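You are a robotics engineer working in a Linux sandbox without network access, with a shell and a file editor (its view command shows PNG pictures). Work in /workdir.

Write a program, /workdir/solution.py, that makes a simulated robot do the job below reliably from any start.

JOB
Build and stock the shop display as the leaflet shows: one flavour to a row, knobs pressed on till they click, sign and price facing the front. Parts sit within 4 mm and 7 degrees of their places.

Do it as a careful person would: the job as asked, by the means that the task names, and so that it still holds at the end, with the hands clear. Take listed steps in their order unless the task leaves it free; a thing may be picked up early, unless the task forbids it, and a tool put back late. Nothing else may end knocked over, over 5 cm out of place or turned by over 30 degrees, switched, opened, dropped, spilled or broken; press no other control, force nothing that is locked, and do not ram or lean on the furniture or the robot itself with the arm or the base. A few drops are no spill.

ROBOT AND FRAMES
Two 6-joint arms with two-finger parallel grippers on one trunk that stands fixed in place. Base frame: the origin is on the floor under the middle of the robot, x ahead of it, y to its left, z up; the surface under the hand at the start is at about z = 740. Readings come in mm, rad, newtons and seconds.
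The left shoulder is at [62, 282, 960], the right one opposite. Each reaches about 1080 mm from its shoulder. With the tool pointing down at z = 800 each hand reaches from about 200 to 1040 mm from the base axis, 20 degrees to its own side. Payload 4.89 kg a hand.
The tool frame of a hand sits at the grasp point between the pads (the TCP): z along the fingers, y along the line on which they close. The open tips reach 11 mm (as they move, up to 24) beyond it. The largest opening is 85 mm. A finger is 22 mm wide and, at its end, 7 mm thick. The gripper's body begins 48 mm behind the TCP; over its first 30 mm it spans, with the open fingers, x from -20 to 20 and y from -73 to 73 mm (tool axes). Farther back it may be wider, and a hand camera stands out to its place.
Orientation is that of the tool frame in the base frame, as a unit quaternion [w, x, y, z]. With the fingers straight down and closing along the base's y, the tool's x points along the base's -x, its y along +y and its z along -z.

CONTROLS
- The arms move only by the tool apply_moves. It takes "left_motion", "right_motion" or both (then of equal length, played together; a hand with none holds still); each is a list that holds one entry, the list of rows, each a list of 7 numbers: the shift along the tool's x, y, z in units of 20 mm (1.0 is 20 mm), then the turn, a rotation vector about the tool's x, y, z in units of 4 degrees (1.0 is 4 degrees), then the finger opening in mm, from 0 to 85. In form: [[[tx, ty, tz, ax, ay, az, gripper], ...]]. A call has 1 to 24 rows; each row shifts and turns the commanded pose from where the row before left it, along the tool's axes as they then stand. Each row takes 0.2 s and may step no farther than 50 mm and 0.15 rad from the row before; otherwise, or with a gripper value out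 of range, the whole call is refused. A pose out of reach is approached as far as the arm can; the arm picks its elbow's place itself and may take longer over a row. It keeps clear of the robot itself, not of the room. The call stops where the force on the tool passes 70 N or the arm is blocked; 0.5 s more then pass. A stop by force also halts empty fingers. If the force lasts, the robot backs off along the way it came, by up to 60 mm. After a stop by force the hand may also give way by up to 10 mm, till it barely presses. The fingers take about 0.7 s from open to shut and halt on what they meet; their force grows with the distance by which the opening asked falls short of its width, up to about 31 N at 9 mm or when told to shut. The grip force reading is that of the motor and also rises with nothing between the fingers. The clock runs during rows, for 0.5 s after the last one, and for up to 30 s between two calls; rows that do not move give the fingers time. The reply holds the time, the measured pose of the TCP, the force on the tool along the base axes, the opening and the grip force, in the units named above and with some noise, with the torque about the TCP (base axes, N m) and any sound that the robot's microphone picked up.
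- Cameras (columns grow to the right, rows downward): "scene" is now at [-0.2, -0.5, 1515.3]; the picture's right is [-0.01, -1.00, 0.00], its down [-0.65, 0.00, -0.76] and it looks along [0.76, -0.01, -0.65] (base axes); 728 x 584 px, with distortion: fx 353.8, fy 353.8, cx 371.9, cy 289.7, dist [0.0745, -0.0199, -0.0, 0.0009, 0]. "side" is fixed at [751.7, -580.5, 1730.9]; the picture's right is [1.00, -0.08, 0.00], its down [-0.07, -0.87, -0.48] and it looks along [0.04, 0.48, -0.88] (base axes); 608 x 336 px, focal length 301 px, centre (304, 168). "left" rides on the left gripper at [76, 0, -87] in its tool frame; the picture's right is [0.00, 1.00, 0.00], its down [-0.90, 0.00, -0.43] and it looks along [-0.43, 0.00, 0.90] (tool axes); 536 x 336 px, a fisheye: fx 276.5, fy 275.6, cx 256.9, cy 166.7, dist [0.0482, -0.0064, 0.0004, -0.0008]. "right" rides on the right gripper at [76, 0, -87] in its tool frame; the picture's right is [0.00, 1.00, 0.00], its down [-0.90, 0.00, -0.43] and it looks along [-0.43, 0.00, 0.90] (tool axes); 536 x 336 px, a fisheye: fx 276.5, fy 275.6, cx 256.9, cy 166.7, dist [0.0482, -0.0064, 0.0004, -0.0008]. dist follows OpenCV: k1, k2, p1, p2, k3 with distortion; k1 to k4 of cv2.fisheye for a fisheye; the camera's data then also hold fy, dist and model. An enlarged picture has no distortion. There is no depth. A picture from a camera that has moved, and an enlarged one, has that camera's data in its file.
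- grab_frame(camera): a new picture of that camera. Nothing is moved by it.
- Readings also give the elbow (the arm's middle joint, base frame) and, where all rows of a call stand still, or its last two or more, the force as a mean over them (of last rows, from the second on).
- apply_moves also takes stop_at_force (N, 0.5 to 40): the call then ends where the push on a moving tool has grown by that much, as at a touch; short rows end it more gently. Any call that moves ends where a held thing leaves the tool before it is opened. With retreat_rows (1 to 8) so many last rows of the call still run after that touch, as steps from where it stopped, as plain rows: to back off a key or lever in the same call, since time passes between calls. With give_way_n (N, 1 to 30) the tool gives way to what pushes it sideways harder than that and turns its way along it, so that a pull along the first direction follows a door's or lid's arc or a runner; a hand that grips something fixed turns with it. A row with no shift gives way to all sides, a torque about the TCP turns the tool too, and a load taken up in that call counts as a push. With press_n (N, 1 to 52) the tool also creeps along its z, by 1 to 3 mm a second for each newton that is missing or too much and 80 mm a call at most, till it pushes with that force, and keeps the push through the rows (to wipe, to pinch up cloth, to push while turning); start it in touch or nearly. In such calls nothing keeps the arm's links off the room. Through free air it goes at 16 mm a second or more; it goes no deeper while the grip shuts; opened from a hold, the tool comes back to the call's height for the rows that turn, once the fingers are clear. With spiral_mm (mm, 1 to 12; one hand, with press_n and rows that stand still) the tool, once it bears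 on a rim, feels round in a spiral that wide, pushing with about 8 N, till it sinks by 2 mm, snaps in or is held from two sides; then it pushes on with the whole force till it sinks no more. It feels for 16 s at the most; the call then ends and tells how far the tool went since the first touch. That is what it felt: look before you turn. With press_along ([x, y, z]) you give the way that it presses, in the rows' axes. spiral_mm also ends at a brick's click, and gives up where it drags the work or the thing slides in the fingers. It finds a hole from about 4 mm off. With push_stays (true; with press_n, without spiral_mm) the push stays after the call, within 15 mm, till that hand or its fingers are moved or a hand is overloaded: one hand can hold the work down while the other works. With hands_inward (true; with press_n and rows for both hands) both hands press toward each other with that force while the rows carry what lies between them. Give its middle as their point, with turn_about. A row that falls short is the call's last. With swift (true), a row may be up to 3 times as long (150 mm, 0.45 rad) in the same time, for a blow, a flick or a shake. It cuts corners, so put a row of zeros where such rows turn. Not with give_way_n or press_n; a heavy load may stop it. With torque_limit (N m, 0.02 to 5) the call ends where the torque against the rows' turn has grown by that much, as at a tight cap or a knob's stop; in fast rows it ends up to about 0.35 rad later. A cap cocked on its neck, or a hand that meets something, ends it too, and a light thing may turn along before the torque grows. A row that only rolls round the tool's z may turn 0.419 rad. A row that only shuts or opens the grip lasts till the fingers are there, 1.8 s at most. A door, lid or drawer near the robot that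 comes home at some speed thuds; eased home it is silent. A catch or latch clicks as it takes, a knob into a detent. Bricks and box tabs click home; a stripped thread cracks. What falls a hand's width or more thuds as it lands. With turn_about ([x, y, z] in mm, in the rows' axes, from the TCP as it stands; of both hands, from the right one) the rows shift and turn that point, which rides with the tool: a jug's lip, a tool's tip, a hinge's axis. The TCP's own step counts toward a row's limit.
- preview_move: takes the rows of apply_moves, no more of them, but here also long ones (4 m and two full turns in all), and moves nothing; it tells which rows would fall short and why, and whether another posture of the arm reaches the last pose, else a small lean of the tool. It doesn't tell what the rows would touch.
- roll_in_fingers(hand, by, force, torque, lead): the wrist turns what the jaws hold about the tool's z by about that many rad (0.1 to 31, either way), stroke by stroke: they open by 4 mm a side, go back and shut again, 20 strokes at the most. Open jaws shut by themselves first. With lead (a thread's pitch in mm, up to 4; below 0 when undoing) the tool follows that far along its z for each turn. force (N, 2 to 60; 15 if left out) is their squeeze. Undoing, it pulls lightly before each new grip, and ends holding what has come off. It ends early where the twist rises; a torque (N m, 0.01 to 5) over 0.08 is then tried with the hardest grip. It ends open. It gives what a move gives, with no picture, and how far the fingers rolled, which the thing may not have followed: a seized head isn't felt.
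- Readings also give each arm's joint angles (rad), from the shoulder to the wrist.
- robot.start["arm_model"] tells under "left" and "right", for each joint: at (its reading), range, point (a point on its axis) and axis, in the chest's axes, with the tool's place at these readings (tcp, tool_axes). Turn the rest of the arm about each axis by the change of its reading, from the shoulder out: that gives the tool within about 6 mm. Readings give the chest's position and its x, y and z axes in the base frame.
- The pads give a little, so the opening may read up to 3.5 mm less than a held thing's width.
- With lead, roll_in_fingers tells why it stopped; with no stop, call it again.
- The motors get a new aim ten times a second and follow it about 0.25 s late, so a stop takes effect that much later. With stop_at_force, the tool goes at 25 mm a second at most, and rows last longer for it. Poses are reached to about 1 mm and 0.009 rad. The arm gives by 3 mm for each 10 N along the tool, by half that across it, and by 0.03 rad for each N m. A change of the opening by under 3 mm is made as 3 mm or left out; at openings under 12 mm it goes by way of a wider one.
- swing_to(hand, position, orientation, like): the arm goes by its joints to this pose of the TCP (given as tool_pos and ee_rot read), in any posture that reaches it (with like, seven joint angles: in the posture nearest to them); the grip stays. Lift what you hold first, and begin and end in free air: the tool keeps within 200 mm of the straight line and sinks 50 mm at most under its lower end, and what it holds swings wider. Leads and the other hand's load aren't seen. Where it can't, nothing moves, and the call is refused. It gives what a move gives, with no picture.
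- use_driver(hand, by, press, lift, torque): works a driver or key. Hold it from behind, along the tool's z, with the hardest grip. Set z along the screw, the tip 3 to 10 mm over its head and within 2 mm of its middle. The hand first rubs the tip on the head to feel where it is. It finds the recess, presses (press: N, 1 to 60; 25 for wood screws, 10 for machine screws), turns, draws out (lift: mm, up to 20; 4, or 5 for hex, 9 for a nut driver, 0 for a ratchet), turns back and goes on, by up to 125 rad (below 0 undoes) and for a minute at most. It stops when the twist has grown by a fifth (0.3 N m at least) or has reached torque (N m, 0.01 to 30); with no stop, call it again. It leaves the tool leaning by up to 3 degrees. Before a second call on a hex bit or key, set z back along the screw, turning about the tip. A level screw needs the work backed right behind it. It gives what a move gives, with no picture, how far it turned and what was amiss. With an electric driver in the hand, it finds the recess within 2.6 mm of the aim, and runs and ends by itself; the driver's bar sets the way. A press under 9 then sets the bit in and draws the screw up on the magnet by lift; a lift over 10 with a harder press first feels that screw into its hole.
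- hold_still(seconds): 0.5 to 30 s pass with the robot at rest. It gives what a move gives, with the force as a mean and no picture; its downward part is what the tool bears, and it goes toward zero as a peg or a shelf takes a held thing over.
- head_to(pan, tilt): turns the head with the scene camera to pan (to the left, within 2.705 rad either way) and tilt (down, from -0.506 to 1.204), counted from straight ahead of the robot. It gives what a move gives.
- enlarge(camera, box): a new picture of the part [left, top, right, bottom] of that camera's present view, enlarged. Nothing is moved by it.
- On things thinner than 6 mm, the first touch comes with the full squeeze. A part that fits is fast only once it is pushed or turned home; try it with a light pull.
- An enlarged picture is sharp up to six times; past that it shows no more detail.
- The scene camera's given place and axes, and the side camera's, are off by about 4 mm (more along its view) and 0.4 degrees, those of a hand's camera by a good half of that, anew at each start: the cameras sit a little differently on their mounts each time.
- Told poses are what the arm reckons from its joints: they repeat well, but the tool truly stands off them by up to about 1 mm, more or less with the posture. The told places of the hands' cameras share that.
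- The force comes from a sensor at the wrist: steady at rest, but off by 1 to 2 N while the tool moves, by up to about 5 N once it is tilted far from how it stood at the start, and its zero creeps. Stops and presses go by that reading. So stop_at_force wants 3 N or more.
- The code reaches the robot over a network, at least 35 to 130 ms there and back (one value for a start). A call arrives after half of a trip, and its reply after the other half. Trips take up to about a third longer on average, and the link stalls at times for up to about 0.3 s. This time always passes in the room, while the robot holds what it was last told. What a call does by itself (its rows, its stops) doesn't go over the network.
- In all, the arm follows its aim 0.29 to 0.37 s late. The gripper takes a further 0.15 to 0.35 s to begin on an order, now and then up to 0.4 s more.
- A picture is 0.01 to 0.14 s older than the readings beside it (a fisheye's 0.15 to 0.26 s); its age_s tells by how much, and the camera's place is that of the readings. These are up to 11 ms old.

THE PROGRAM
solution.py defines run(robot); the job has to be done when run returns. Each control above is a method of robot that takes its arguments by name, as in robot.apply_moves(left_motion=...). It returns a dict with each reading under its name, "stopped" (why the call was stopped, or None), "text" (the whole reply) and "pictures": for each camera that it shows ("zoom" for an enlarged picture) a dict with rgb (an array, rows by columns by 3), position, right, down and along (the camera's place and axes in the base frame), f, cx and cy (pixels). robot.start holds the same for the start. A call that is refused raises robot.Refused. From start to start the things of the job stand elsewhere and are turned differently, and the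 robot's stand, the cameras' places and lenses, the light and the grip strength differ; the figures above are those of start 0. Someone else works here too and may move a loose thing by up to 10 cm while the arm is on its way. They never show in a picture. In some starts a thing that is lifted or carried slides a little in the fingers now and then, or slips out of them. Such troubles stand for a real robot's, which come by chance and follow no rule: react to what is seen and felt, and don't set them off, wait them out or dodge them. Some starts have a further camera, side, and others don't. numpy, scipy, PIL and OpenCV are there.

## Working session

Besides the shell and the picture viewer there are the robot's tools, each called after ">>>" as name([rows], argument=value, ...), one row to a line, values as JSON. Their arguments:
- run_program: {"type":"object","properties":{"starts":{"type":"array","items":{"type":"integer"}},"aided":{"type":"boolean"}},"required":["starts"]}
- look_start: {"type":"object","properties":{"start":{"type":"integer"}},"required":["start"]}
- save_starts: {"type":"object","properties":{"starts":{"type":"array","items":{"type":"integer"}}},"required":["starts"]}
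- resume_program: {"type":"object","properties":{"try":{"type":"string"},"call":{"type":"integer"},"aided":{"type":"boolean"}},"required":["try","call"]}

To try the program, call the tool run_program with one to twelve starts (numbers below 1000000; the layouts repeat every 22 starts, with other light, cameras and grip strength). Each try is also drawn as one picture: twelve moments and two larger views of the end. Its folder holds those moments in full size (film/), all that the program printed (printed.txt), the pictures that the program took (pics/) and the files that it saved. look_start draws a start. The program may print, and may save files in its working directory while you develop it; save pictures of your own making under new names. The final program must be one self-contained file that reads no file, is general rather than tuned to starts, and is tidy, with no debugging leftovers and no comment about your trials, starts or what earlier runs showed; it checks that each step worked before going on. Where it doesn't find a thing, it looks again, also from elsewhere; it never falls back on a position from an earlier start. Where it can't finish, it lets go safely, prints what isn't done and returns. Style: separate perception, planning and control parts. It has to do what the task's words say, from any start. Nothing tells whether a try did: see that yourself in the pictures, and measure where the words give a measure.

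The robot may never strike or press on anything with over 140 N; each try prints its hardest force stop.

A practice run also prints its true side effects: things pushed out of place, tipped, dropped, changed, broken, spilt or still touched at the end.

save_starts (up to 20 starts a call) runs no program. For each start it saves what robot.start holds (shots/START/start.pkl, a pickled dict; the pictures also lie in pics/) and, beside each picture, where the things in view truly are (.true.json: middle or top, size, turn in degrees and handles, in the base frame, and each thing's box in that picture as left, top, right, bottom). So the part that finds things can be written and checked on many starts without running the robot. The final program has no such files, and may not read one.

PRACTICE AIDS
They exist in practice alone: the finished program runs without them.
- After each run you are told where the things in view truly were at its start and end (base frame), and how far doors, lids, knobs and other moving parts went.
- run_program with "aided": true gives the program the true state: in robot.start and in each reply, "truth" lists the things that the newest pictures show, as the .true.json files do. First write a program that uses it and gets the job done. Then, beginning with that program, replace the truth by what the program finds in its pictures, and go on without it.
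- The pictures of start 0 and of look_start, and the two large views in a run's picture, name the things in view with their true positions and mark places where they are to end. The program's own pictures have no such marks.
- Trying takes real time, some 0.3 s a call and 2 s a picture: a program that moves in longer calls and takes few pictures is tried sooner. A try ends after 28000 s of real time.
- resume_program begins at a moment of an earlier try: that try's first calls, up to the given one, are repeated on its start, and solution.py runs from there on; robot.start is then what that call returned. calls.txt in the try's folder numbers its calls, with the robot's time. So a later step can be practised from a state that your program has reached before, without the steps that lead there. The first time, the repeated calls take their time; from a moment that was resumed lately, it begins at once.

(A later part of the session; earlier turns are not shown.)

```bash
cd /workdir && cat src/a*.py src/b*.py
```

```text
"""Build and stock the shop display shown on the leaflet.

The file has five parts: geometry, models of the kit and the robot, perception,
planning and control.  Lengths are in mm and angles in rad; poses are 4 x 4 matrices.
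"""
import itertools
from dataclasses import dataclass, replace
from functools import cached_property, lru_cache

import cv2
import numpy as np
from scipy.spatial.transform import Rotation

# ======================================================================================
# Geometry
# ======================================================================================

DEG = np.pi / 180
EX, EY, EZ = np.eye(3)


def make_pose(position=(0, 0, 0), rotation=None):
    pose = np.eye(4)
    pose[:3, 3] = position
    if rotation is not None:
        pose[:3, :3] = rotation
    return pose


def shift(x=0.0, y=0.0, z=0.0):
    return make_pose((x, y, z))


def turn(rotvec, about=(0, 0, 0)):
    rotation = Rotation.from_rotvec(rotvec).as_matrix()
    return make_pose(about - rotation @ about, rotation)


def small_motion(steps):
    """Poses from rows of a shift and a rotation vector."""
    poses = np.tile(np.eye(4), steps.shape[:-1] + (1, 1))
    poses[..., :3, 3], poses[..., :3, :3] = steps[..., :3], Rotation.from_rotvec(steps[..., 3:]).as_matrix()
    return poses


def flat_pose(x, y, z, yaw):
    return shift(x, y, z) @ turn(EZ * yaw)


def raised(poses, height):
    return shift(z=height) @ poses


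def inverse(pose):
    return np.linalg.inv(pose)


def transform(pose, points):
    """Points moved by one pose, or by each pose of a stack."""
    points = np.asarray(points, float)
    offset = pose[..., None, :3, 3] if pose.ndim > 2 else pose[:3, 3]
    return points @ np.swapaxes(pose[..., :3, :3], -1, -2) + offset


def rotvec_of(pose):
    return Rotation.from_matrix(pose[..., :3, :3]).as_rotvec()


def yaw_of(pose):
    return np.arctan2(pose[..., 1, 0], pose[..., 0, 0])


def wrap(angle, period=2 * np.pi):
    return (angle + period / 2) % period - period / 2


def length(vectors):
    return np.linalg.norm(vectors, axis=-1)


def unit(vectors):
    return vectors / np.maximum(length(vectors)[..., None], 1e-9)


def dot(a, b):
    return np.sum(a * b, axis=-1)


def angle_between(a, b):
    return np.arctan2(length(np.cross(a, b)), dot(a, b))


def swing(a, b):
    """Rotation vector of the shortest turn from direction a to direction b."""
    return unit(np.cross(a, b)) * angle_between(a, b)


def spread(half, step):
    """Evenly spaced values from -half to half, no farther apart than step."""
    count = int(np.ceil(2 * half / step - 1e-6)) + 1
    return np.linspace(-half, half, count) if count > 1 else np.zeros(1)


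def lattice(*axes):
    return np.stack(np.meshgrid(*axes, indexing="ij"), -1).reshape(-1, len(axes))


def ring(count):
    angles = (np.arange(count) + 0.5) * 2 * np.pi / count
    return np.stack([np.cos(angles), np.sin(angles), np.zeros(count)], -1)


def circle(centre, radius):
    """A polygon around a point, seen from above."""
    return centre[:2] + radius * ring(8)[:, :2]


@dataclass(eq=False)
class Solid:
    """A box, or a cylinder along its own z."""
    pose: np.ndarray
    half: np.ndarray
    round: bool = False
    colours: tuple = ()
    fillets: tuple = (0.0, 0.0)

    def moved(self, pose):
        return Solid(pose @ self.pose, self.half, self.round, self.colours, self.fillets)

    def grown(self, margin):
        return Solid(self.pose, self.half + margin, self.round)

    def corners(self):
        if self.round:
            local = np.vstack([ring(12) + EZ, ring(12) - EZ])
        else:
            local = lattice(*[(-1, 1)] * 3)
        return transform(self.pose, local * self.half)

    def lowest(self):
        drops = np.abs(self.pose[2, :3]) * self.half
        return self.pose[2, 3] - drops[2] - (length(drops[:2]) if self.round else drops[:2].sum())

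    def distance(self, points):
        gap = np.abs(transform(inverse(self.pose), points))
        if self.round:
            gap = np.stack([length(gap[:, :2]), gap[:, 2]], -1) - self.half[1:]
        else:
            gap = gap - self.half
        return length(np.maximum(gap, 0)) + np.minimum(gap.max(-1), 0)

    def hides(self, eye, points, grow=0.0):
        """Whether the solid, grown by a margin, lies between the eye and each point."""
        back = inverse(self.pose)
        start = transform(back, eye)
        ray = transform(back, points) - start
        ray = np.where(np.abs(ray) < 1e-9, 1e-9, ray)
        half = self.half + grow
        low, high = (-half - start) / ray, (half - start) / ray
        enter, leave = np.minimum(low, high), np.maximum(low, high)
        if self.round:
            a, b = dot(ray[:, :2], ray[:, :2]), ray[:, :2] @ start[:2]
            square = b * b - a * (start[:2] @ start[:2] - half[0] ** 2)
            root = np.sqrt(np.maximum(square, 0))
            enter[:, 0], leave[:, 0] = (-b - root) / a, (-b + root) / a
        enter, leave = enter.max(-1), leave.min(-1)
        return (enter < leave) & (enter < 1) & (enter > 0)

    def spheres(self, spacing=1.7):
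        """Rows of centre and radius that fill the solid, its corners included."""
        radius = self.half.min()
        step = max(spacing * radius, 6.0)
        centres = lattice(*[spread(half - radius, step) for half in self.half])
        if self.round:
            centres = centres[length(centres[:, :2]) <= self.half[0] - radius + 1e-6]
        corners = self.corners()
        return np.vstack([np.c_[transform(self.pose, centres), np.full(len(centres), radius)],
                          np.c_[corners, np.zeros(len(corners))]])


def box(xs, ys, zs, *colours, fillet=0.0):
    spans = np.array([xs, ys, zs], float)
    return Solid(make_pose(spans.mean(1)), np.abs(spans[:, 1] - spans[:, 0]) / 2, False, colours,
                 (fillet, fillet))


def cylinder(x, y, zs, diameter, *colours, fillets=(0.0, 0.0)):
    half = np.array([diameter, diameter, zs[1] - zs[0]]) / 2
    return Solid(shift(x, y, np.mean(zs)), half, True, colours, fillets)


def bar(start, end, width, depth=None):
    """A cylinder from start to end or, given a depth, a box."""
    start, end = np.asarray(start, float), np.asarray(end, float)
    along = end - start
    pose = make_pose((start + end) / 2) @ turn(swing(EZ, along * np.sign(along[2] or 1)))
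    return Solid(pose, np.array([width, depth or width, length(along)]) / 2, depth is None)


def hidden(solids, eye, points, grow=0.0):
    """Whether any of the solids lies between the eye and each point."""
    result = np.zeros(len(points), bool)
    rays = unit(points - eye)
    for solid in solids:
        middle = solid.pose[:3, 3] - eye
        reach = length(solid.half + grow)
        near = np.flatnonzero((middle @ middle - (rays @ middle) ** 2 < reach ** 2) & ~result)
        if len(near):
            result[near] = solid.hides(eye, points[near], grow)
    return result


def clearance(solids, centres, radii, limit=30.0):
    """Least gap, up to limit, between the solids and each set of spheres in a stack."""
    count, size = centres.shape[:2]
    points, radii = centres.reshape(-1, 3), np.tile(radii, count)
    gaps = np.full(len(points), limit)
    bounds = [(corners.min(0) - 1, corners.max(0) + 1) for corners in (s.corners() for s in solids)]
    top = max((high[2] for _, high in bounds), default=-np.inf)
    low_ones = np.flatnonzero(points[:, 2] - radii < top + limit)
    points, radii = points[low_ones], radii[low_ones]
    x, y, z = points.T
    reach = radii + limit
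    for solid, (low, high) in zip(solids, bounds):
        near = np.flatnonzero((y + reach > low[1]) & (y - reach < high[1]) & (x + reach > low[0])
                              & (x - reach < high[0]) & (z - reach < high[2]))
        if len(near):
            found = solid.distance(points[near]) - radii[near]
            gaps[low_ones[near]] = np.minimum(gaps[low_ones[near]], found)
    return gaps.reshape(count, size).min(1)


# ======================================================================================
# Model of the kit.  Each part has its origin in the middle of its underside,
# x along its length and its front toward -y.
# ======================================================================================

TABLE = 740.0
PEG_X, MIDDLE_ROW, BACK_ROW, BASE_ROW, SLOT_ROW = 118.0, 15.0, 81.0, -51.0, -97.0
POCKET_XS, POCKET_DEPTH = (-68.0, 0.0, 68.0), 8.0
BASE_HEIGHT, SHELF_HEIGHT = 20.0, 12.0
SHORT_HEIGHT, TALL_HEIGHT, PEG_LENGTH, PIN_LENGTH = 26.0, 60.0, 13.0, 23.0


@dataclass(eq=False)
class Kind:
    """Shape and colours of a part.

    It looks the same after a turn by period; 0 means round.  Falls are the angles about
    its x, in degrees, at which it comes to rest when it is knocked over.  Contents show
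    through a clear wall.
    """
    name: str
    solids: list
    period: float = 0.0
    hollows: tuple = ()
    labels: tuple = ()
    falls: tuple = ()
    contents: tuple = ()

    @cached_property
    def corners(self):
        return np.vstack([solid.corners() for solid in self.solids])

    @cached_property
    def spheres(self):
        return np.vstack([solid.spheres() for solid in self.solids])

    @cached_property
    def middle(self):
        return (self.corners.min(0) + self.corners.max(0)) / 2

    @cached_property
    def size(self):
        return np.ptp(self.corners, axis=0)

    @cached_property
    def rests(self):
        """The ways in which it can rest on a level, with its middle over the origin; upright first."""
        fallen = [turn(EX * angle * DEG) @ shift(*-self.middle) for angle in self.falls]
        return [np.eye(4)] + [raised(pose, -min(solid.moved(pose).lowest() for solid in self.solids))
                              for pose in fallen]


def pockets(y, top):
    return [cylinder(x, y, (top - POCKET_DEPTH, top), 48.6, "wood") for x in POCKET_XS]


def post(name, height, colour):
    return Kind(name, [cylinder(0, 0, (0, height), 24, colour, fillets=(0.5, 0.5)),
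                       cylinder(0, 0, (height, height + PIN_LENGTH), 8, "brown", fillets=(0, 1.5))], falls=(90,))


def tub(colour, *snack_colours):
    return Kind(colour + " tub",
                [cylinder(0, 0, (42, 52), 52, colour, fillets=(0, 1.5)), cylinder(0, 0, (0, 42), 47)],
                labels=[cylinder(0, 0, (52, 52.1), 43, colour, "white"),
                        cylinder(0, 0, (52, 52.2), 28, "white", "print")],
                falls=(86.6, 180), contents=(cylinder(0, 0, (0, 42), 45, "white", "black", *snack_colours),))


BASE = Kind("base",
            [box((-135, 135), (-112, 112), (0, BASE_HEIGHT), "wood")]
            + [cylinder(x, y, (BASE_HEIGHT, BASE_HEIGHT + PEG_LENGTH), 8, "brown", fillets=(0, 1.5))
               for x in (-PEG_X, PEG_X) for y in (MIDDLE_ROW, BACK_ROW)], 2 * np.pi,
            hollows=pockets(BASE_ROW, BASE_HEIGHT)
            + [box((-40.8, 40.8), (SLOT_ROW - 7.8, SLOT_ROW + 7.8),
                   (BASE_HEIGHT - POCKET_DEPTH, BASE_HEIGHT), "wood")])
SHELF = Kind("shelf", [box((-135, 135), (-29, 29), (0, SHELF_HEIGHT), "wood")], np.pi,
             hollows=pockets(0, SHELF_HEIGHT)
             + [cylinder(x, 0, (0, SHELF_HEIGHT), 9.6, "wood") for x in (-PEG_X, PEG_X)])
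SHORT_POST = post("short post", SHORT_HEIGHT, "brown")
TALL_POST = post("tall post", TALL_HEIGHT, "green")
KNOB = Kind("knob", [cylinder(0, 0, (0, 20), 22, "orange", fillets=(0.3, 5))],
            labels=[cylinder(0, 0, (-0.1, 0), 9, "brown", "black")], falls=(90, 180))
SIGN = Kind("header sign",
            [box((-130, 130), (-6, 6), (68, 114), "green")]
            + [cylinder(x, 0, (0, 17), 28, "green", fillets=(0.5, 1)) for x in (-PEG_X, PEG_X)]
            + [cylinder(x, 0, (17, 68), 10, "green") for x in (-PEG_X, PEG_X)], 2 * np.pi,
            labels=[box((-130, 130), (-6.1, -6), (68, 114), "white", "print", "brown", "black")],
            falls=(94, -94))
PRICE = Kind("price block", [box((-40, 40), (-7, 7), (0, 32), "blue")], 2 * np.pi,
             labels=[box((-40, 40), (-7.1, -7), (0, 32), "white", "red", "brown", "wood", "black")],
             falls=(90, -90))
TUBS = YELLOW_TUB, RED_TUB, BROWN_TUB = tub("yellow", "print", "wood"), tub("red", "brown", "wood", "orange"), tub("brown")
LEAFLET = Kind("leaflet",
               [box((-212, 212), (0, 3), (0, 304), "white", "wood", "print").moved(shift(y=-95) @ turn(EX * -30.5 * DEG)),
                box((-212, 212), (-3, 0), (0, 262)).moved(shift(y=97) @ turn(EX * 8 * DEG))], 2 * np.pi)

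KIT = {BASE: 1, SHELF: 2, LEAFLET: 1, SIGN: 1, YELLOW_TUB: 3, RED_TUB: 3, BROWN_TUB: 3, PRICE: 1,
       TALL_POST: 2, SHORT_POST: 2, KNOB: 2}


@dataclass(eq=False)
class Thing:
    """A part, and whether it is known for sure which way up and round it is."""
    kind: Kind
    pose: np.ndarray
    sure: bool = True

    @property
    def upright(self):
        return self.pose[2, 2] > 0.8

    def solids(self):
        return [solid.moved(self.pose) for solid in self.kind.solids]

    def middle(self):
        return transform(self.pose, self.kind.middle)


def solids_of(things):
    return [solid for thing in things for solid in thing.solids()]


@dataclass(eq=False)
class Place:
    """Where a part belongs, in the base's frame, how deep it goes in and what carries it."""
    name: str
    kind: Kind
    pose: np.ndarray
    depth: float
    supports: tuple = ()
    thing: Thing = None
    clicked: bool = False


def leaflet_steps():
    """The places in the display, grouped by the leaflet's steps from the second on."""
    sides = (("left", -PEG_X), ("right", PEG_X))
    middle, top = BASE_HEIGHT + SHORT_HEIGHT, BASE_HEIGHT + TALL_HEIGHT
    stub = PIN_LENGTH - SHELF_HEIGHT

    def posts(kind, y):
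        return [Place(f"{side} {kind.name}", kind, shift(x, y, BASE_HEIGHT), PEG_LENGTH) for side, x in sides]

    def row(kind, y, level, *supports):
        return [Place(f"{side} {kind.name}", kind, shift(x, y, level - POCKET_DEPTH), POCKET_DEPTH, supports)
                for side, x in zip(("left", "middle", "right"), POCKET_XS)][::-1]

    tall, short = posts(TALL_POST, BACK_ROW), posts(SHORT_POST, MIDDLE_ROW)
    middle_shelf = Place("middle shelf", SHELF, shift(0, MIDDLE_ROW, middle), PIN_LENGTH, tuple(short))
    top_shelf = Place("top shelf", SHELF, shift(0, BACK_ROW, top), PIN_LENGTH, tuple(tall))
    knobs = [Place(f"{side} knob", KNOB, shift(x, MIDDLE_ROW, middle + SHELF_HEIGHT), stub, (under,))
             for (side, x), under in zip(sides, short)]
    return [tall + short,
            [middle_shelf, top_shelf],
            knobs,
            row(YELLOW_TUB, BACK_ROW, top + SHELF_HEIGHT, top_shelf),
            row(RED_TUB, MIDDLE_ROW, middle + SHELF_HEIGHT, middle_shelf),
            row(BROWN_TUB, BASE_ROW, BASE_HEIGHT),
            [Place("price block", PRICE, shift(0, SLOT_ROW, BASE_HEIGHT - POCKET_DEPTH), POCKET_DEPTH),
             Place("header sign", SIGN, shift(0, BACK_ROW, top + SHELF_HEIGHT), stub, tuple(tall))]]


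def equivalents(kind, pose, count=36):
    """The poses in which a kind looks the same as in the given one."""
    angles = np.arange(0, 2 * np.pi - 1e-6, kind.period or 2 * np.pi / count)
    return pose @ resting(np.c_[np.zeros((len(angles), 2)), angles], shift(z=-TABLE))


def resting(spots, rest):
    """Poses on the table from rows of x, y and yaw, for a thing that rests in the given way."""
    poses = np.tile(np.eye(4), (len(spots), 1, 1))
    poses[:, :2, 3], poses[:, 2, 3] = spots[:, :2], TABLE
    poses[:, 0, 0] = poses[:, 1, 1] = np.cos(spots[:, 2])
    poses[:, 1, 0] = np.sin(spots[:, 2])
    poses[:, 0, 1] = -poses[:, 1, 0]
    return poses @ rest


def misfit(kind, pose, goal):
    """How far a part is from a pose: its middle in mm, and its turn in rad."""
    error = inverse(goal) @ pose
    turned = angle_between(error[:3, 2], EZ)
    if kind.period:
        turned = np.hypot(turned, wrap(yaw_of(error), kind.period))
    return length(transform(error, kind.middle) - kind.middle), turned
```

```bash
cd /workdir && cat src/c*.py src/d_perception.py
```

```text
# ======================================================================================
# Model of the robot
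# ======================================================================================

UPPER_ARM, FOREARM, WRIST_LINK, TOOL_LINK, SIDE_OFFSET = 425.0, 392.0, 100.0, 241.9, 134.0
FULL_OPENING = 85.0
PAD_HALF_WIDTH = 11.0
CAMERA_IN_TOOL = make_pose((76.3, 0, -86.5), np.array([[0, -0.9026, -0.4305], [1, 0, 0],
                                                       [0, -0.4305, 0.9026]]))


def tool_poses(coordinates):
    """Poses from rows of x, y, z, yaw, roll and tilt.

    With all angles zero the fingers point down and close along y.  Tilt leans them about
    the line on which they close, away from the hand's camera.
    """
    coordinates = np.asarray(coordinates, float)
    rows = coordinates.reshape(-1, 6)
    poses = np.tile(np.eye(4), (len(rows), 1, 1))
    poses[:, :3, 3] = rows[:, :3]
    angles = np.c_[rows[:, 3:5], np.pi - rows[:, 5]]
    poses[:, :3, :3] = Rotation.from_euler("ZXY", angles).as_matrix()
    return poses.reshape(coordinates.shape[:-1] + (4, 4))


def tip_reach(opening):
    """How far the finger tips stand beyond the tool point."""
    return 24.7 - 0.97 * (57 - np.sqrt(57 ** 2 - (opening / 2 - 5) ** 2))


def finger_solids(opening):
    tip, face = tip_reach(opening), opening / 2
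    solids = []
    for side in (-1, 1):
        knuckle = (0, side * (face + 26), tip - 50)
        elbow = (0, side * (58 + 0.08 * opening), -63 - 0.25 * opening)
        solids += [box((-11, 11), (side * face, side * (face + 7.5)), (tip - 37.5, tip)),
                   box((-8, 8), (side * (face + 7.5), side * (face + 14)), (tip - 40, tip - 6)),
                   bar((0, side * (face + 8), tip - 38), (0, side * 14, -80), 34, 12),
                   bar((0, side * (face + 10), tip - 43), (0, side * (face + 33), tip - 51), 28, 12),
                   bar(knuckle, elbow, 28, 13)]
    return solids


HAND_SOLIDS = [box((-20, 20), (-26, 26), (-75, -48)),
               box((-20, 20), (-43, 43), (-102, -66)),
               box((-55, -30), (-17, 17), (-120, -83)),
               bar((36, 0, -121), (72, 0, -104), 11),
               box((-13, 13), (-17, 17), (-13, 13)).moved(shift(82, 0, -100) @ turn(EY * -25 * DEG)),
               cylinder(0, 0, (-297, -100), 78)]
CAMERA_GUARD = bar((22, 0, -72), (76, 0, -96), 30)  # fills the hollow between palm and camera


class Kinematics:
    """Closed-form postures and the outline of one six-joint arm."""

    def __init__(self, name, start):
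        self.name = name
        self.inward = 1 if name == "right" else -1
        self.shoulder = np.add(start["chest position"], start["arm_model"][name]["point"][0])

    def solve(self, poses):
        """The joints' centres and a few joint angles for a stack of tool poses."""
        along = poses[:, :3, 2]
        wrist = poses[:, :3, 3] - TOOL_LINK * along
        offset = wrist - self.shoulder
        distance = np.maximum(length(offset[:, :2]), SIDE_OFFSET + 1)
        heading = np.arctan2(offset[:, 1], offset[:, 0]) - self.inward * np.arcsin(SIDE_OFFSET / distance)
        ahead = np.stack([np.cos(heading), np.sin(heading), 0 * heading], -1)
        across = self.inward * np.cross(EZ, ahead)
        pitch = np.arctan2(dot(along, ahead), -along[:, 2])
        link = np.cos(pitch)[:, None] * ahead + np.sin(pitch)[:, None] * EZ
        forearm_end = wrist - WRIST_LINK * link - SIDE_OFFSET * across
        out, up = dot(forearm_end - self.shoulder, ahead), forearm_end[:, 2] - self.shoulder[2]
        stretch = np.hypot(out, up)
        cosine = (stretch ** 2 - UPPER_ARM ** 2 - FOREARM ** 2) / (2 * UPPER_ARM * FOREARM)
        bend = np.arccos(np.clip(cosine, -1, 1))
        lean = np.arctan2(out, up) - np.arctan2(FOREARM * np.sin(bend), UPPER_ARM + FOREARM * np.cos(bend))
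        elbow = self.shoulder + UPPER_ARM * (np.sin(lean)[:, None] * ahead + np.cos(lean)[:, None] * EZ)
        return dict(heading=heading, across=across, link=link, wrist=wrist, elbow=elbow,
                    forearm_end=forearm_end, stretch=stretch, splay=np.arcsin(dot(along, across)),
                    roll=np.arctan2(dot(poses[:, :3, 1], link), -dot(poses[:, :3, 0], link)))

    def slack(self, poses):
        """How many mm of reach are to spare; negative where a pose is out of reach."""
        joints = self.solve(poses)
        usable = (np.abs(joints["roll"]) < 166 * DEG) & (np.abs(joints["splay"]) < 62 * DEG)
        spare = np.minimum(UPPER_ARM + FOREARM - 9 - joints["stretch"], joints["stretch"] - 300)
        return np.where(usable, spare, -100.0)

    def coordinates(self, pose):
        """The row for tool_poses, with the yaw on the branch that the wrist can turn through."""
        yaw, roll, pitch = Rotation.from_matrix(pose[:3, :3]).as_euler("ZXY")
        heading = self.solve(pose[None])["heading"][0]
        return np.r_[pose[:3, 3], heading + wrap(yaw - heading), roll, wrap(np.pi - pitch)]

    def links(self, poses):
        """Start, end and radius of each link behind the hand."""
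        joints = self.solve(poses)
        across, elbow, end = joints["across"], joints["elbow"], joints["forearm_end"]
        return [(self.shoulder + 138 * across, elbow + 138 * across, 60),
                (elbow - 50 * across, elbow + 200 * across, 62),
                (elbow, end, 45),
                (end - 55 * across, end + SIDE_OFFSET * across, 42),
                (joints["wrist"] - (WRIST_LINK + 55) * joints["link"], joints["wrist"], 42)]

    def outline(self, pose, opening):
        hand = [solid.moved(pose) for solid in HAND_SOLIDS + finger_solids(opening)]
        return hand + [bar(a[0], b[0], 2 * radius) for a, b, radius in self.links(pose[None])]

    def link_spheres(self, poses):
        steps = np.linspace(0, 1, 6)[None, :, None]
        links = self.links(poses)[2:]
        centres = [a[:, None] + steps * (b - a)[:, None] for a, b, _ in links]
        return np.concatenate(centres, 1), np.repeat([radius + 4.0 for *_, radius in links], 6)


# ======================================================================================
# Perception: colours
# ======================================================================================

# Logs of red over green, of blue over green and of brightness, each relative to the table.
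PALETTE = {"table": (0.0, 0.0, -0.1), "white": (0.15, -0.15, 0.2), "print": (0.13, -0.45, 0.1),
           "wood": (0.31, -0.41, -0.05), "yellow": (0.35, -1.15, 0.0), "orange": (0.71, -0.85, -0.15),
           "red": (1.02, -0.23, -0.35), "brown": (0.48, -0.38, -0.7), "green": (0.11, -0.51, -0.88),
           "blue": (-0.15, 0.37, -0.55), "black": (0.16, -0.12, -0.9)}
SHADED = {"orange": "brown", "red": "brown", "brown": "black", "green": "black", "blue": "black"}
COLOUR_SPREAD = np.array([0.06, 0.1, 0.35], np.float32)


def colour_features(rgb):
    red, green, blue = np.moveaxis(cv2.GaussianBlur(rgb.astype(np.float32), (0, 0), 0.7) + 8, -1, 0)
    return np.log(np.stack([red / green, blue / green, red + green + blue], -1))


def table_tone(features, least_share=0.08):
    """The table's colour in a picture, or None where too little of it shows."""
    red, blue, brightness = np.moveaxis(features[::3, ::3], -1, 0)
    bluish = (red < -0.07) & (blue > -0.03) & (blue < 0.3) & (brightness > 5.2)
    return np.median(features[::3, ::3][bluish], 0) if bluish.mean() > least_share else None


class View:
    """A picture without distortion, with the camera's pose and the solids in the way."""

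    def __init__(self, camera, rgb, pose, focal, centre):
        self.camera, self.rgb, self.pose = camera, rgb, pose
        self.focal, self.centre = focal, np.asarray(centre, float)
        self.blockers = []
        self.features = colour_features(rgb)
        self.tone = table_tone(self.features)

    @property
    def eye(self):
        return self.pose[:3, 3]

    @cached_property
    def chances(self):
        """For each colour of the palette, how likely each pixel is to have it."""
        relative = (self.features - self.tone) / COLOUR_SPREAD
        fits = {}
        for name, colour in PALETTE.items():
            gap = relative - np.float32(colour) / COLOUR_SPREAD
            fits[name] = (1 + np.einsum("ijk,ijk->ij", gap, gap) / 4) ** -4
        total = sum(fits.values())
        return {name: fit / total for name, fit in fits.items()}

    @cached_property
    def smooth(self):
        return cv2.GaussianBlur(self.rgb.astype(np.float32), (0, 0), 0.8)

    def chance(self, colours, leniency=0.0):
        """How likely each pixel is to have one of the colours or, leniently, their shaded look."""
        shades = {SHADED.get(colour, colour) for colour in colours} - set(colours) if leniency else ()
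        return (sum(self.chances[colour] for colour in colours)
                + leniency * sum(self.chances[shade] for shade in shades))

    def project(self, points):
        local = (points - self.eye) @ self.pose[:3, :3]
        return local[..., :2] * self.focal / np.maximum(local[..., 2:], 1.0) + self.centre

    def rays(self, pixels):
        return np.c_[(pixels - self.centre) / self.focal, np.ones(len(pixels))] @ self.pose[:3, :3].T

    def on_level(self, pixels, height):
        rays = self.rays(pixels)
        return self.eye + rays * (height - self.eye[2]) / np.minimum(rays[:, 2:], -0.05)

    def shows(self, pixels, margin=0):
        height, width = self.rgb.shape[:2]
        return np.all((pixels >= margin) & (pixels < np.array([width, height]) - 1 - margin), -1)

    def hull(self, *point_sets):
        """Mask of the pixels inside the outline of any of the sets of points."""
        mask = np.zeros(self.rgb.shape[:2], np.uint8)
        for points in point_sets:
            if ((points - self.eye) @ self.pose[:3, 2]).min() > 5:
                cv2.fillConvexPoly(mask, cv2.convexHull(np.round(self.project(points)).astype(np.int32)), 1)
        return mask > 0

    def outline(self, solids, grow=0.0):
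        return self.hull(*[solid.grown(grow).corners() for solid in solids])

    def accounted_for(self, thing):
        """Mask of the pixels where a thing is expected and its colours show."""
        kind = thing.kind
        mask = self.outline(thing.solids(), 2.5)
        if mask.any() and not kind.contents:
            colours = {colour for solid in (kind.solids[0], *kind.labels) for colour in solid.colours}
            mask &= (self.chance(colours, 0.5) > 0.25) | self.outline(thing.solids()[1:] * (kind is not LEAFLET), 1.5)
        return mask


def stitch(views):
    """One view from several enlargements of the same camera's present view."""
    focal = min(view.focal for view in views)
    spans = [(np.array([[0, 0], view.rgb.shape[1::-1]]) - view.centre) * focal / view.focal for view in views]
    low, high = np.min(spans, (0, 1)), np.max(spans, (0, 1))
    size = tuple(int(side) for side in high - low)
    canvas = np.zeros(size[::-1] + (3,), np.uint8)
    for view in views:
        scale = focal / view.focal
        warp = np.c_[np.eye(2) * scale, -low - view.centre * scale]
        cv2.warpAffine(view.rgb, warp, size, canvas, cv2.INTER_LINEAR, cv2.BORDER_TRANSPARENT)
    return View(views[0].camera, canvas, views[0].pose, focal, -low)


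def find_table(view):
    """Corners of the table top, from the largest patch of its colour."""
    mask = (view.chances["table"] > 0.6) & ~view.outline(view.blockers, 15)
    mask = cv2.morphologyEx(mask.astype(np.uint8), cv2.MORPH_OPEN, np.ones((5, 5), np.uint8))
    contour = max(cv2.findContours(mask, cv2.RETR_EXTERNAL, cv2.CHAIN_APPROX_NONE)[0], key=cv2.contourArea)
    points = view.on_level(contour[:, 0], TABLE)[:, :2]
    return cv2.boxPoints(cv2.minAreaRect(points.astype(np.float32))).astype(float)


def inside_by(polygon, points):
    """How far each point lies inside a convex polygon."""
    sides = unit(np.roll(polygon, -1, 0) - polygon)
    normals = np.c_[-sides[:, 1], sides[:, 0]]
    normals *= np.sign(dot(normals, polygon.mean(0) - polygon))[:, None]
    return (points[..., :2] @ normals.T - dot(normals, polygon)).min(-1)


# ======================================================================================
# Perception: finding parts by their colours
# ======================================================================================

def surface_samples(solid, count, random):
    """Points spread over a solid's faces, a little in from their edges, and their normals."""
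    half = solid.half
    inner = np.maximum(half - 1.5 - max(solid.fillets) / 2, 0.5 * half)
    areas = np.array([half[1] * half[2], half[0] * half[2], half[0] * half[1]])
    axes = random.choice(3, count, p=areas / areas.sum())
    normals = np.eye(3)[axes] * random.choice((-1, 1), (count, 1))
    points = random.uniform(-1, 1, (count, 3))
    if solid.round:
        outward = unit(random.normal(size=(count, 3)) * (1, 1, 0))
        points[:, :2] = outward[:, :2] * np.sqrt(random.uniform(size=(count, 1)))
        normals = np.where(axes[:, None] < 2, outward, normals)
        points[axes < 2, :2] = 0
    else:
        points *= 1 - np.abs(normals)
    points = np.where(np.abs(normals) == 1, 0, points) * inner + normals * half
    return transform(solid.pose, points), normals @ solid.pose[:3, :3].T


def palettes_of(kind):
    return sorted({solid.colours for solid in (*kind.solids, *kind.labels, *kind.contents) if solid.colours})


@lru_cache(maxsize=None)
def pattern_of(kind, upright):
    """Points on a kind's surface with their normals, and the palette to expect at each."""
    random = np.random.default_rng(0)
    coloured = [solid for solid in (*kind.solids, *(() if upright else kind.contents)) if solid.colours]
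    shares = np.array([np.sqrt(solid.half @ np.roll(solid.half, 1)) for solid in coloured])
    palettes, rows = palettes_of(kind), []
    for solid, share in zip(coloured, shares / shares.sum()):
        points, normals = surface_samples(solid, int(500 * share), random)
        layers = np.full(len(points), palettes.index(solid.colours))
        for label in kind.labels:
            layers[label.distance(points) < 0.05] = palettes.index(label.colours)
        neighbours = coloured if solid in kind.contents else kind.solids
        exposed = [other.distance(points) > 0.5 for other in neighbours if other is not solid]
        sunk = points - normals * (1 - np.abs(normals[:, 2:])) * min(2.0, 0.25 * solid.half.min())
        rows.append(np.c_[sunk, normals, layers][np.all(exposed + [layers >= 0], 0)])
    rows = random.permutation(np.vstack(rows))
    return rows[:, :3], rows[:, 3:6], rows[:, 6].astype(int)


@dataclass
class Match:
    """A pose, how well the colours bear it out (-1 to 1), and the share of the thing in view."""
    pose: np.ndarray
    score: float
    share: float

    @property
    def good(self):
        return self.share > 0.4 and self.score > max(0.25, 0.42 * self.share)


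class Matcher:
    """Rates poses of one kind by the colours in a view, but for covered pixels and places behind screens."""
< truncated lines 309-331 >
...imits = self.view.project(points), self.main_colour.shape[::-1]
        (left, top), (right, bottom) = (np.clip(pixels + side * radius * scale[:, None], 0, limits).astype(int).T
                                        for side in (-1, 1))
        found = sums[bottom, right] + sums[top, left] - sums[top, right] - sums[bottom, left]
        return found / scale ** 2 > 0.5 * np.prod(np.sort(self.kind.solids[0].half)[::2])

    def best_of(self, spots, rest, keep):
        """The best few rows of x, y and yaw, sifted with more and more of the pattern."""
        for count in (16, 60, None):
            scores = np.concatenate([self.rate(resting(part, rest), count)[0]
                                     for part in np.array_split(spots, len(spots) // 20000 + 1)])
            order = np.argsort(-scores)[:max(len(spots) // 12, 150) if count else keep]
            spots = spots[order]
        return spots

    def polish(self, spot, rest, step, yaw_step):
        for scale in (1, 1, 0.5, 0.5, 0.25, 0.25):
            offsets = lattice((-step, 0, step), (-step, 0, step), np.unique((-yaw_step, 0, yaw_step)))
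            spots = spot + offsets * scale
            scores = self.rate(resting(spots, rest))[0]
            spot = spots[scores > scores.max() - 0.3].mean(0)
        return spot

    def search(self, region, rest=np.eye(4)):
        """The best match with its middle inside a convex region."""
        size = np.ptp(transform(rest, self.kind.corners), axis=0)
        period = self.kind.period if rest[2, 2] ** 2 > 0.9 else 2 * np.pi
        step = np.clip(np.sqrt(size[0] * size[1]) / 9, 4, 16)
        yaw_step = min(1.6 * step / size[:2].max(), 0.3) if period else 0
        xs, ys = (np.arange(low, high, step) for low, high in zip(region.min(0), region.max(0)))
        places = lattice(xs, ys)
        middles = np.c_[places, np.full(len(places), TABLE + transform(rest, self.kind.middle)[2])]
        places = places[(inside_by(region, places) > 0) & self.promising(middles, 0.6 * size.max())
                        & ~hidden(self.screens, self.view.eye, middles, 8.0)]
        if not len(places):
            return Match(None, -1.0, 0.0)
        yaws = np.arange(0, period, yaw_step) if period else np.zeros(1)
        spots = np.c_[np.repeat(places, len(yaws), 0), np.tile(yaws, len(places))]
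        spots = self.best_of(spots, rest, 5)
        if period > np.pi:
            spots = np.vstack([spots, spots + (0, 0, np.pi)])
        poses = resting(np.array([self.polish(spot, rest, step / 2, yaw_step / 2) for spot in spots]), rest)
        return self.judge(poses[np.argmax(self.rate(poses)[0])])

    def near(self, pose):
        """The best match within a few mm of a pose."""
        spot = np.r_[pose[:2, 3], 0.0]
        rest = shift(-spot[0], -spot[1], -TABLE) @ pose
        spot = self.polish(spot, rest, 3.0, 4 / self.kind.size.max() if self.kind.period else 0.0)
        return self.judge(resting(spot[None], rest)[0])

    def judge(self, pose):
        net, cast, possible = np.ravel(self.rate(pose[None]))
        return Match(pose, net / possible, cast / possible)


def tumble(matchers, pose):
    """The pose near a given one, at any height and tilt, that the colours in several views bear out best."""
    random, middle = np.random.default_rng(0), matchers[0].kind.middle
    doubt = np.r_[np.full(3, 7.0), np.full(3, min(0.3, 22 / matchers[0].kind.size.max()))]
    for scale in (1, 0.8, 0.6, 0.4, 0.25):
        steps = random.normal(size=(300, 6)) * doubt * scale
        frame = make_pose(transform(pose, middle))
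        poses = frame @ small_motion(np.vstack([np.zeros(6), steps])) @ inverse(frame) @ pose
        rates = np.array([matcher.rate(poses, 150) for matcher in matchers])
        best = np.argsort(-(rates[:, 0] / rates[:, 2]).sum(0)[1:])[:15]
        pose = frame @ small_motion(steps[best].mean(0)) @ inverse(frame) @ pose
    return pose


# ======================================================================================
# Perception: exact poses from edges
# ======================================================================================

SWELL_DOUBT = 0.6  # pixels by which blur may make all outlines look larger or smaller


def edge_rows(solid, step):
    """Points along a solid's edges, each edge being a tube as thick as its fillet.

    A row holds the point on the tube's axis, the tangent, the normals of the two faces
    that meet there, the tube's radius and the widths of the two faces.
    """
    half, rows = solid.half, []

    def add(points, tangents, first, second, radius, widths=(1e3, 1e3)):
        rows.append(np.column_stack((*np.broadcast_arrays(points, tangents, first, second),
                                     np.tile((radius, *widths), (len(points), 1)))))

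    if solid.round:
        outward = ring(max(12, int(2 * np.pi * half[0] / step)))
        for end, fillet in zip((-EZ, EZ), solid.fillets):
            add(outward * (half[0] - fillet) + end * (half[2] - fillet), np.cross(EZ, outward),
                outward, end, fillet)
        axis = spread(half[2] - max(solid.fillets) - 1, step)[:, None] * EZ
        for tangent in (EZ, -EZ):
            add(axis, tangent, 0.0, 0.0, half[0])
    else:
        fillet = solid.fillets[0]
        for axis in range(3):
            tangent, across, up = np.roll(np.eye(3), -axis, 0)
            along = spread(half[axis] - 1.5, step)[:, None] * tangent
            for first, second in itertools.product((across, -across), (up, -up)):
                add(along + (first + second) * (half - fillet), tangent, first, second, fillet,
                    (2 * half @ up, 2 * half @ across))
    rows = np.vstack(rows)
    rows[:, 3:12] = (rows[:, 3:12].reshape(-1, 3) @ solid.pose[:3, :3].T).reshape(-1, 9)
    rows[:, :3] = transform(solid.pose, rows[:, :3])
    return rows


@lru_cache(maxsize=None)
def edges_of(kind):
    """Edge rows of a kind: for each solid, and for the rim of each hollow."""
    step = np.clip(kind.size.max() / 40, 0.8, 4)
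    flush = tuple(label.colours[0] for label in kind.labels if label.half[0] == kind.solids[0].half[0])
    groups = [(edge_rows(solid, step), solid.colours + flush * (solid is kind.solids[0]), False)
              for solid in kind.solids]
    for hollow in kind.hollows:
        rows = edge_rows(hollow, step)
        on_top = np.maximum(rows[:, 8], rows[:, 11]) > 0.9
        groups.append((rows[on_top], hollow.colours, True))
    return groups


def visible_edges(rows, rim, eye):
    """Edge points seen from the eye, their normals across the line of sight, and which are outlines."""
    points, tangents, first, second = rows[:, :12].reshape(-1, 4, 3).transpose(1, 0, 2)
    toward = unit(eye - points)
    normals = unit(np.cross(tangents, toward))
    mantle = length(first) < 0.5
    facing = np.stack([dot(first, toward), dot(second, toward)])
    if rim:
        sides = np.where(first[:, 2:] > 0.9, second, first)
        return points, -normals * np.sign(dot(normals, sides))[:, None], toward[:, 2] > 0.2, np.zeros_like(mantle)
    crease = facing.min(0) > 0.1
    outline = mantle | (facing.prod(0) < 0)
    lit = np.where((facing[0] > facing[1])[:, None], first, second)
    normals *= np.where(mantle | (dot(normals, np.where(crease[:, None], lit, first + second)) > 0), 1, -1)[:, None]
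    sine = np.where(mantle, rows[:, 12] / length(np.cross(eye - points, tangents)), 0)[:, None]
    normals = normals * np.sqrt(1 - np.minimum(sine, 1) ** 2) + np.cross(normals, tangents) * sine
    bulge = np.where(crease[:, None], unit(first + second), normals)
    end_on = (np.abs(dot(tangents, toward)) > 0.985) | (sine[:, 0] > 0.8)
    apparent = facing * rows[:, 13:].T
    sliver = np.any((apparent > 0.7) & (apparent < 3.5), 0)  # its two edges could be mistaken for each other
    usable = (outline | (crease & (rows[:, 12] < 1.2))) & ~end_on & ~sliver
    return points + bulge * rows[:, 12:13], normals, usable, outline


def sample(image, pixels):
    return cv2.remap(image, pixels.astype(np.float32), None, cv2.INTER_LINEAR, borderMode=cv2.BORDER_REPLICATE)


def seek_edges(view, points, normals, outline, colours, rim, reach):
    """How far along its normal each edge point is seen, in mm, the size of a pixel, and a weight."""
    pixels = view.project(points)
    across = view.project(points + 0.1 * normals) - pixels
    sideways = view.project(points + 0.1 * np.cross(normals, unit(points - view.eye))) - pixels
    direction = unit(sideways)[:, ::-1] * (1, -1)
    direction *= np.sign(dot(direction, across))[:, None]
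    pixel_size = 0.1 / dot(direction, across)
    step = np.maximum(reach / pixel_size, 2.5) / 16
    steps = np.arange(-17, 18)
    line = pixels[:, None] + (step[:, None] * steps)[..., None] * direction[:, None]
    nudge = (np.maximum(step, 0.8)[:, None] * direction)[:, None]
    change = sample(view.smooth, line + nudge) - sample(view.smooth, line - nudge)
    contrast = np.maximum(-change.sum(-1) / 1.7, 0) if rim else length(change)
    merit = np.sqrt(contrast) * (1 - 0.6 * (steps / 17) ** 2)
    if colours:
        chance, aside = view.chance(colours, 0.6), (2.5 * direction)[:, None]
        within, beyond = sample(chance, line - aside), sample(chance, line + aside)
        merit *= (0.1 + within) * np.where(outline[:, None], 1 - 0.6 * beyond, 0.3 + 0.7 * beyond)
    peaks = (contrast[:, 1:-1] >= contrast[:, :-2]) & (contrast[:, 1:-1] > contrast[:, 2:])
    merit = merit[:, 1:-1] * peaks
    best, index = merit.argmax(1) + 1, np.arange(len(points))
    before, peak, after = (contrast[index, best + k] for k in (-1, 0, 1))
    between = np.clip(0.5 * (after - before) / np.maximum(2 * peak - before - after, 1e-6), -0.5, 0.5)
    weight = np.clip(merit.max(1) / 2.5 - 0.3, 0, 1)
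    return (steps[best] + between) * step * pixel_size, pixel_size, weight


def measure_edges(view, thing, others, reach):
    """Rows of point, normal, offset, pixel size and weight for a thing's edges that are in view."""
    eye, found = transform(inverse(thing.pose), view.eye), []
    for part, (rows, _, rim) in enumerate(edges_of(thing.kind)):
        points, normals, usable, outline = visible_edges(rows, rim, eye)
        siblings = [solid for k, solid in enumerate(thing.kind.solids) if solid.colours and k != part]
        siblings += thing.kind.contents * (part == 0 and not thing.upright)
        usable &= ~hidden(siblings, eye, points + 1.5 * unit(eye - points), -0.3)
        points, normals = transform(thing.pose, points), normals @ thing.pose[:3, :3].T
        usable &= view.shows(view.project(points), 5)
        found.append(np.c_[points, normals, outline, np.full(len(points), part)][usable])
    found = np.vstack(found)
    probes = found[:, :3] + 1.5 * unit(view.eye - found[:, :3])
    found = found[~(hidden(others, view.eye, probes, 0.3) | hidden(view.blockers, view.eye, probes, 1.0))]
    result = [np.zeros((0, 10))]
    for part, (_, colours, rim) in enumerate(edges_of(thing.kind)):
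        rows = found[found[:, 7] == part]
        if len(rows):
            seen = seek_edges(view, rows[:, :3], rows[:, 3:6], rows[:, 6] > 0, colours, rim, reach)
            result.append(np.column_stack((rows[:, :6],) + seen + (rows[:, 7],)))
    return np.vstack(result)


def sensitivity(frame, points, normals):
    """How far each point moves along its normal with a small motion of a frame."""
    points, normals = transform(inverse(frame), points), normals @ frame[:3, :3]
    return np.c_[normals, np.cross(points, normals)]


@dataclass(eq=False)
class Unknown:
    """Things that move as one, and how far they may be off along and about a frame's axes."""
    things: list
    frame: np.ndarray
    doubt: tuple
    agreement: float = 0.0
    count: int = 0

    @property
    def borne_out(self):
        return self.count >= 20 and self.agreement > 0.45

    def move(self, step):
        motion = self.frame @ small_motion(step) @ inverse(self.frame)
        for thing in self.things:
            thing.pose = motion @ thing.pose
        self.frame = motion @ self.frame


def fit_edges(views, unknowns, things, reach=5.0, cameras=None):
    """Moves the unknowns till their edges lie on those in the views.

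    The things are all that may stand in the way.  cameras gives, by name, the doubt in
    the mounting of each camera that is to be fitted as well.
    """
    cameras = cameras or {}
    doubts = np.r_[np.ravel([unknown.doubt for unknown in unknowns] + list(cameras.values())), SWELL_DOUBT]
    columns = {key: slice(6 * k, 6 * k + 6) for k, key in enumerate(list(unknowns) + list(cameras))}
    total = np.zeros(len(doubts))
    for reach in np.maximum(reach * np.array([1, 0.8, 0.55, 0.35, 0.22, 0.15, 0.15]), 0.7):
        blocks = []
        for unknown in unknowns:
            agreeing = []
            for view in views:
                rows = np.vstack([measure_edges(view, thing, opaque_solids(things, thing), reach)
                                  for thing in unknown.things])
                offsets, pixel_sizes, weights = rows[:, 6:9].T
                slopes = np.zeros((len(rows), len(doubts)))
                slopes[:, columns[unknown]] = sensitivity(unknown.frame, rows[:, :3], rows[:, 3:6])
                if view.camera in cameras:
                    slopes[:, columns[view.camera]] = -sensitivity(view.pose, rows[:, :3], rows[:, 3:6])
                slopes[:, -1] = pixel_sizes
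                noise = np.hypot(0.4 * pixel_sizes, 0.12)
                trust = weights / noise ** 2 * min(1.0, 40 / max(weights.sum(), 1))
                blocks.append(np.c_[slopes, offsets, trust, np.maximum(1.5 * noise, 0.2 * reach)])
                agreeing.append((np.abs(offsets) < 3 * noise) & (weights > 0.2))
            agreeing = np.concatenate(agreeing)
            unknown.count, unknown.agreement = len(agreeing), agreeing.sum() / max(len(agreeing), 1)
        step = robust_step(np.vstack(blocks), doubts, total)
        total[:-1] += step[:-1]
        for unknown in unknowns:
            unknown.move(step[columns[unknown]])
        for view in views:
            if view.camera in cameras:
                view.pose = view.pose @ small_motion(step[columns[view.camera]])


def opaque_solids(things, but):
    return [solid for thing in things if thing is not but for solid in thing.solids() if solid.colours]


def robust_step(rows, doubts, so_far):
    """Least squares step for rows of slopes, offset, trust and scale, with outliers played down."""
    slopes, (offsets, trust, scales) = rows[:, :-3], rows[:, -3:].T
    step = np.zeros(len(doubts))
    for widening in (4, 2, 1, 1):
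        weights = trust / (1 + ((offsets - slopes @ step) / (widening * scales)) ** 2)
        step = np.linalg.solve(slopes.T @ (slopes * weights[:, None]) + np.diag(doubts ** -2.0),
                               slopes.T @ (weights * offsets) - so_far / doubts ** 2)
    return step
```

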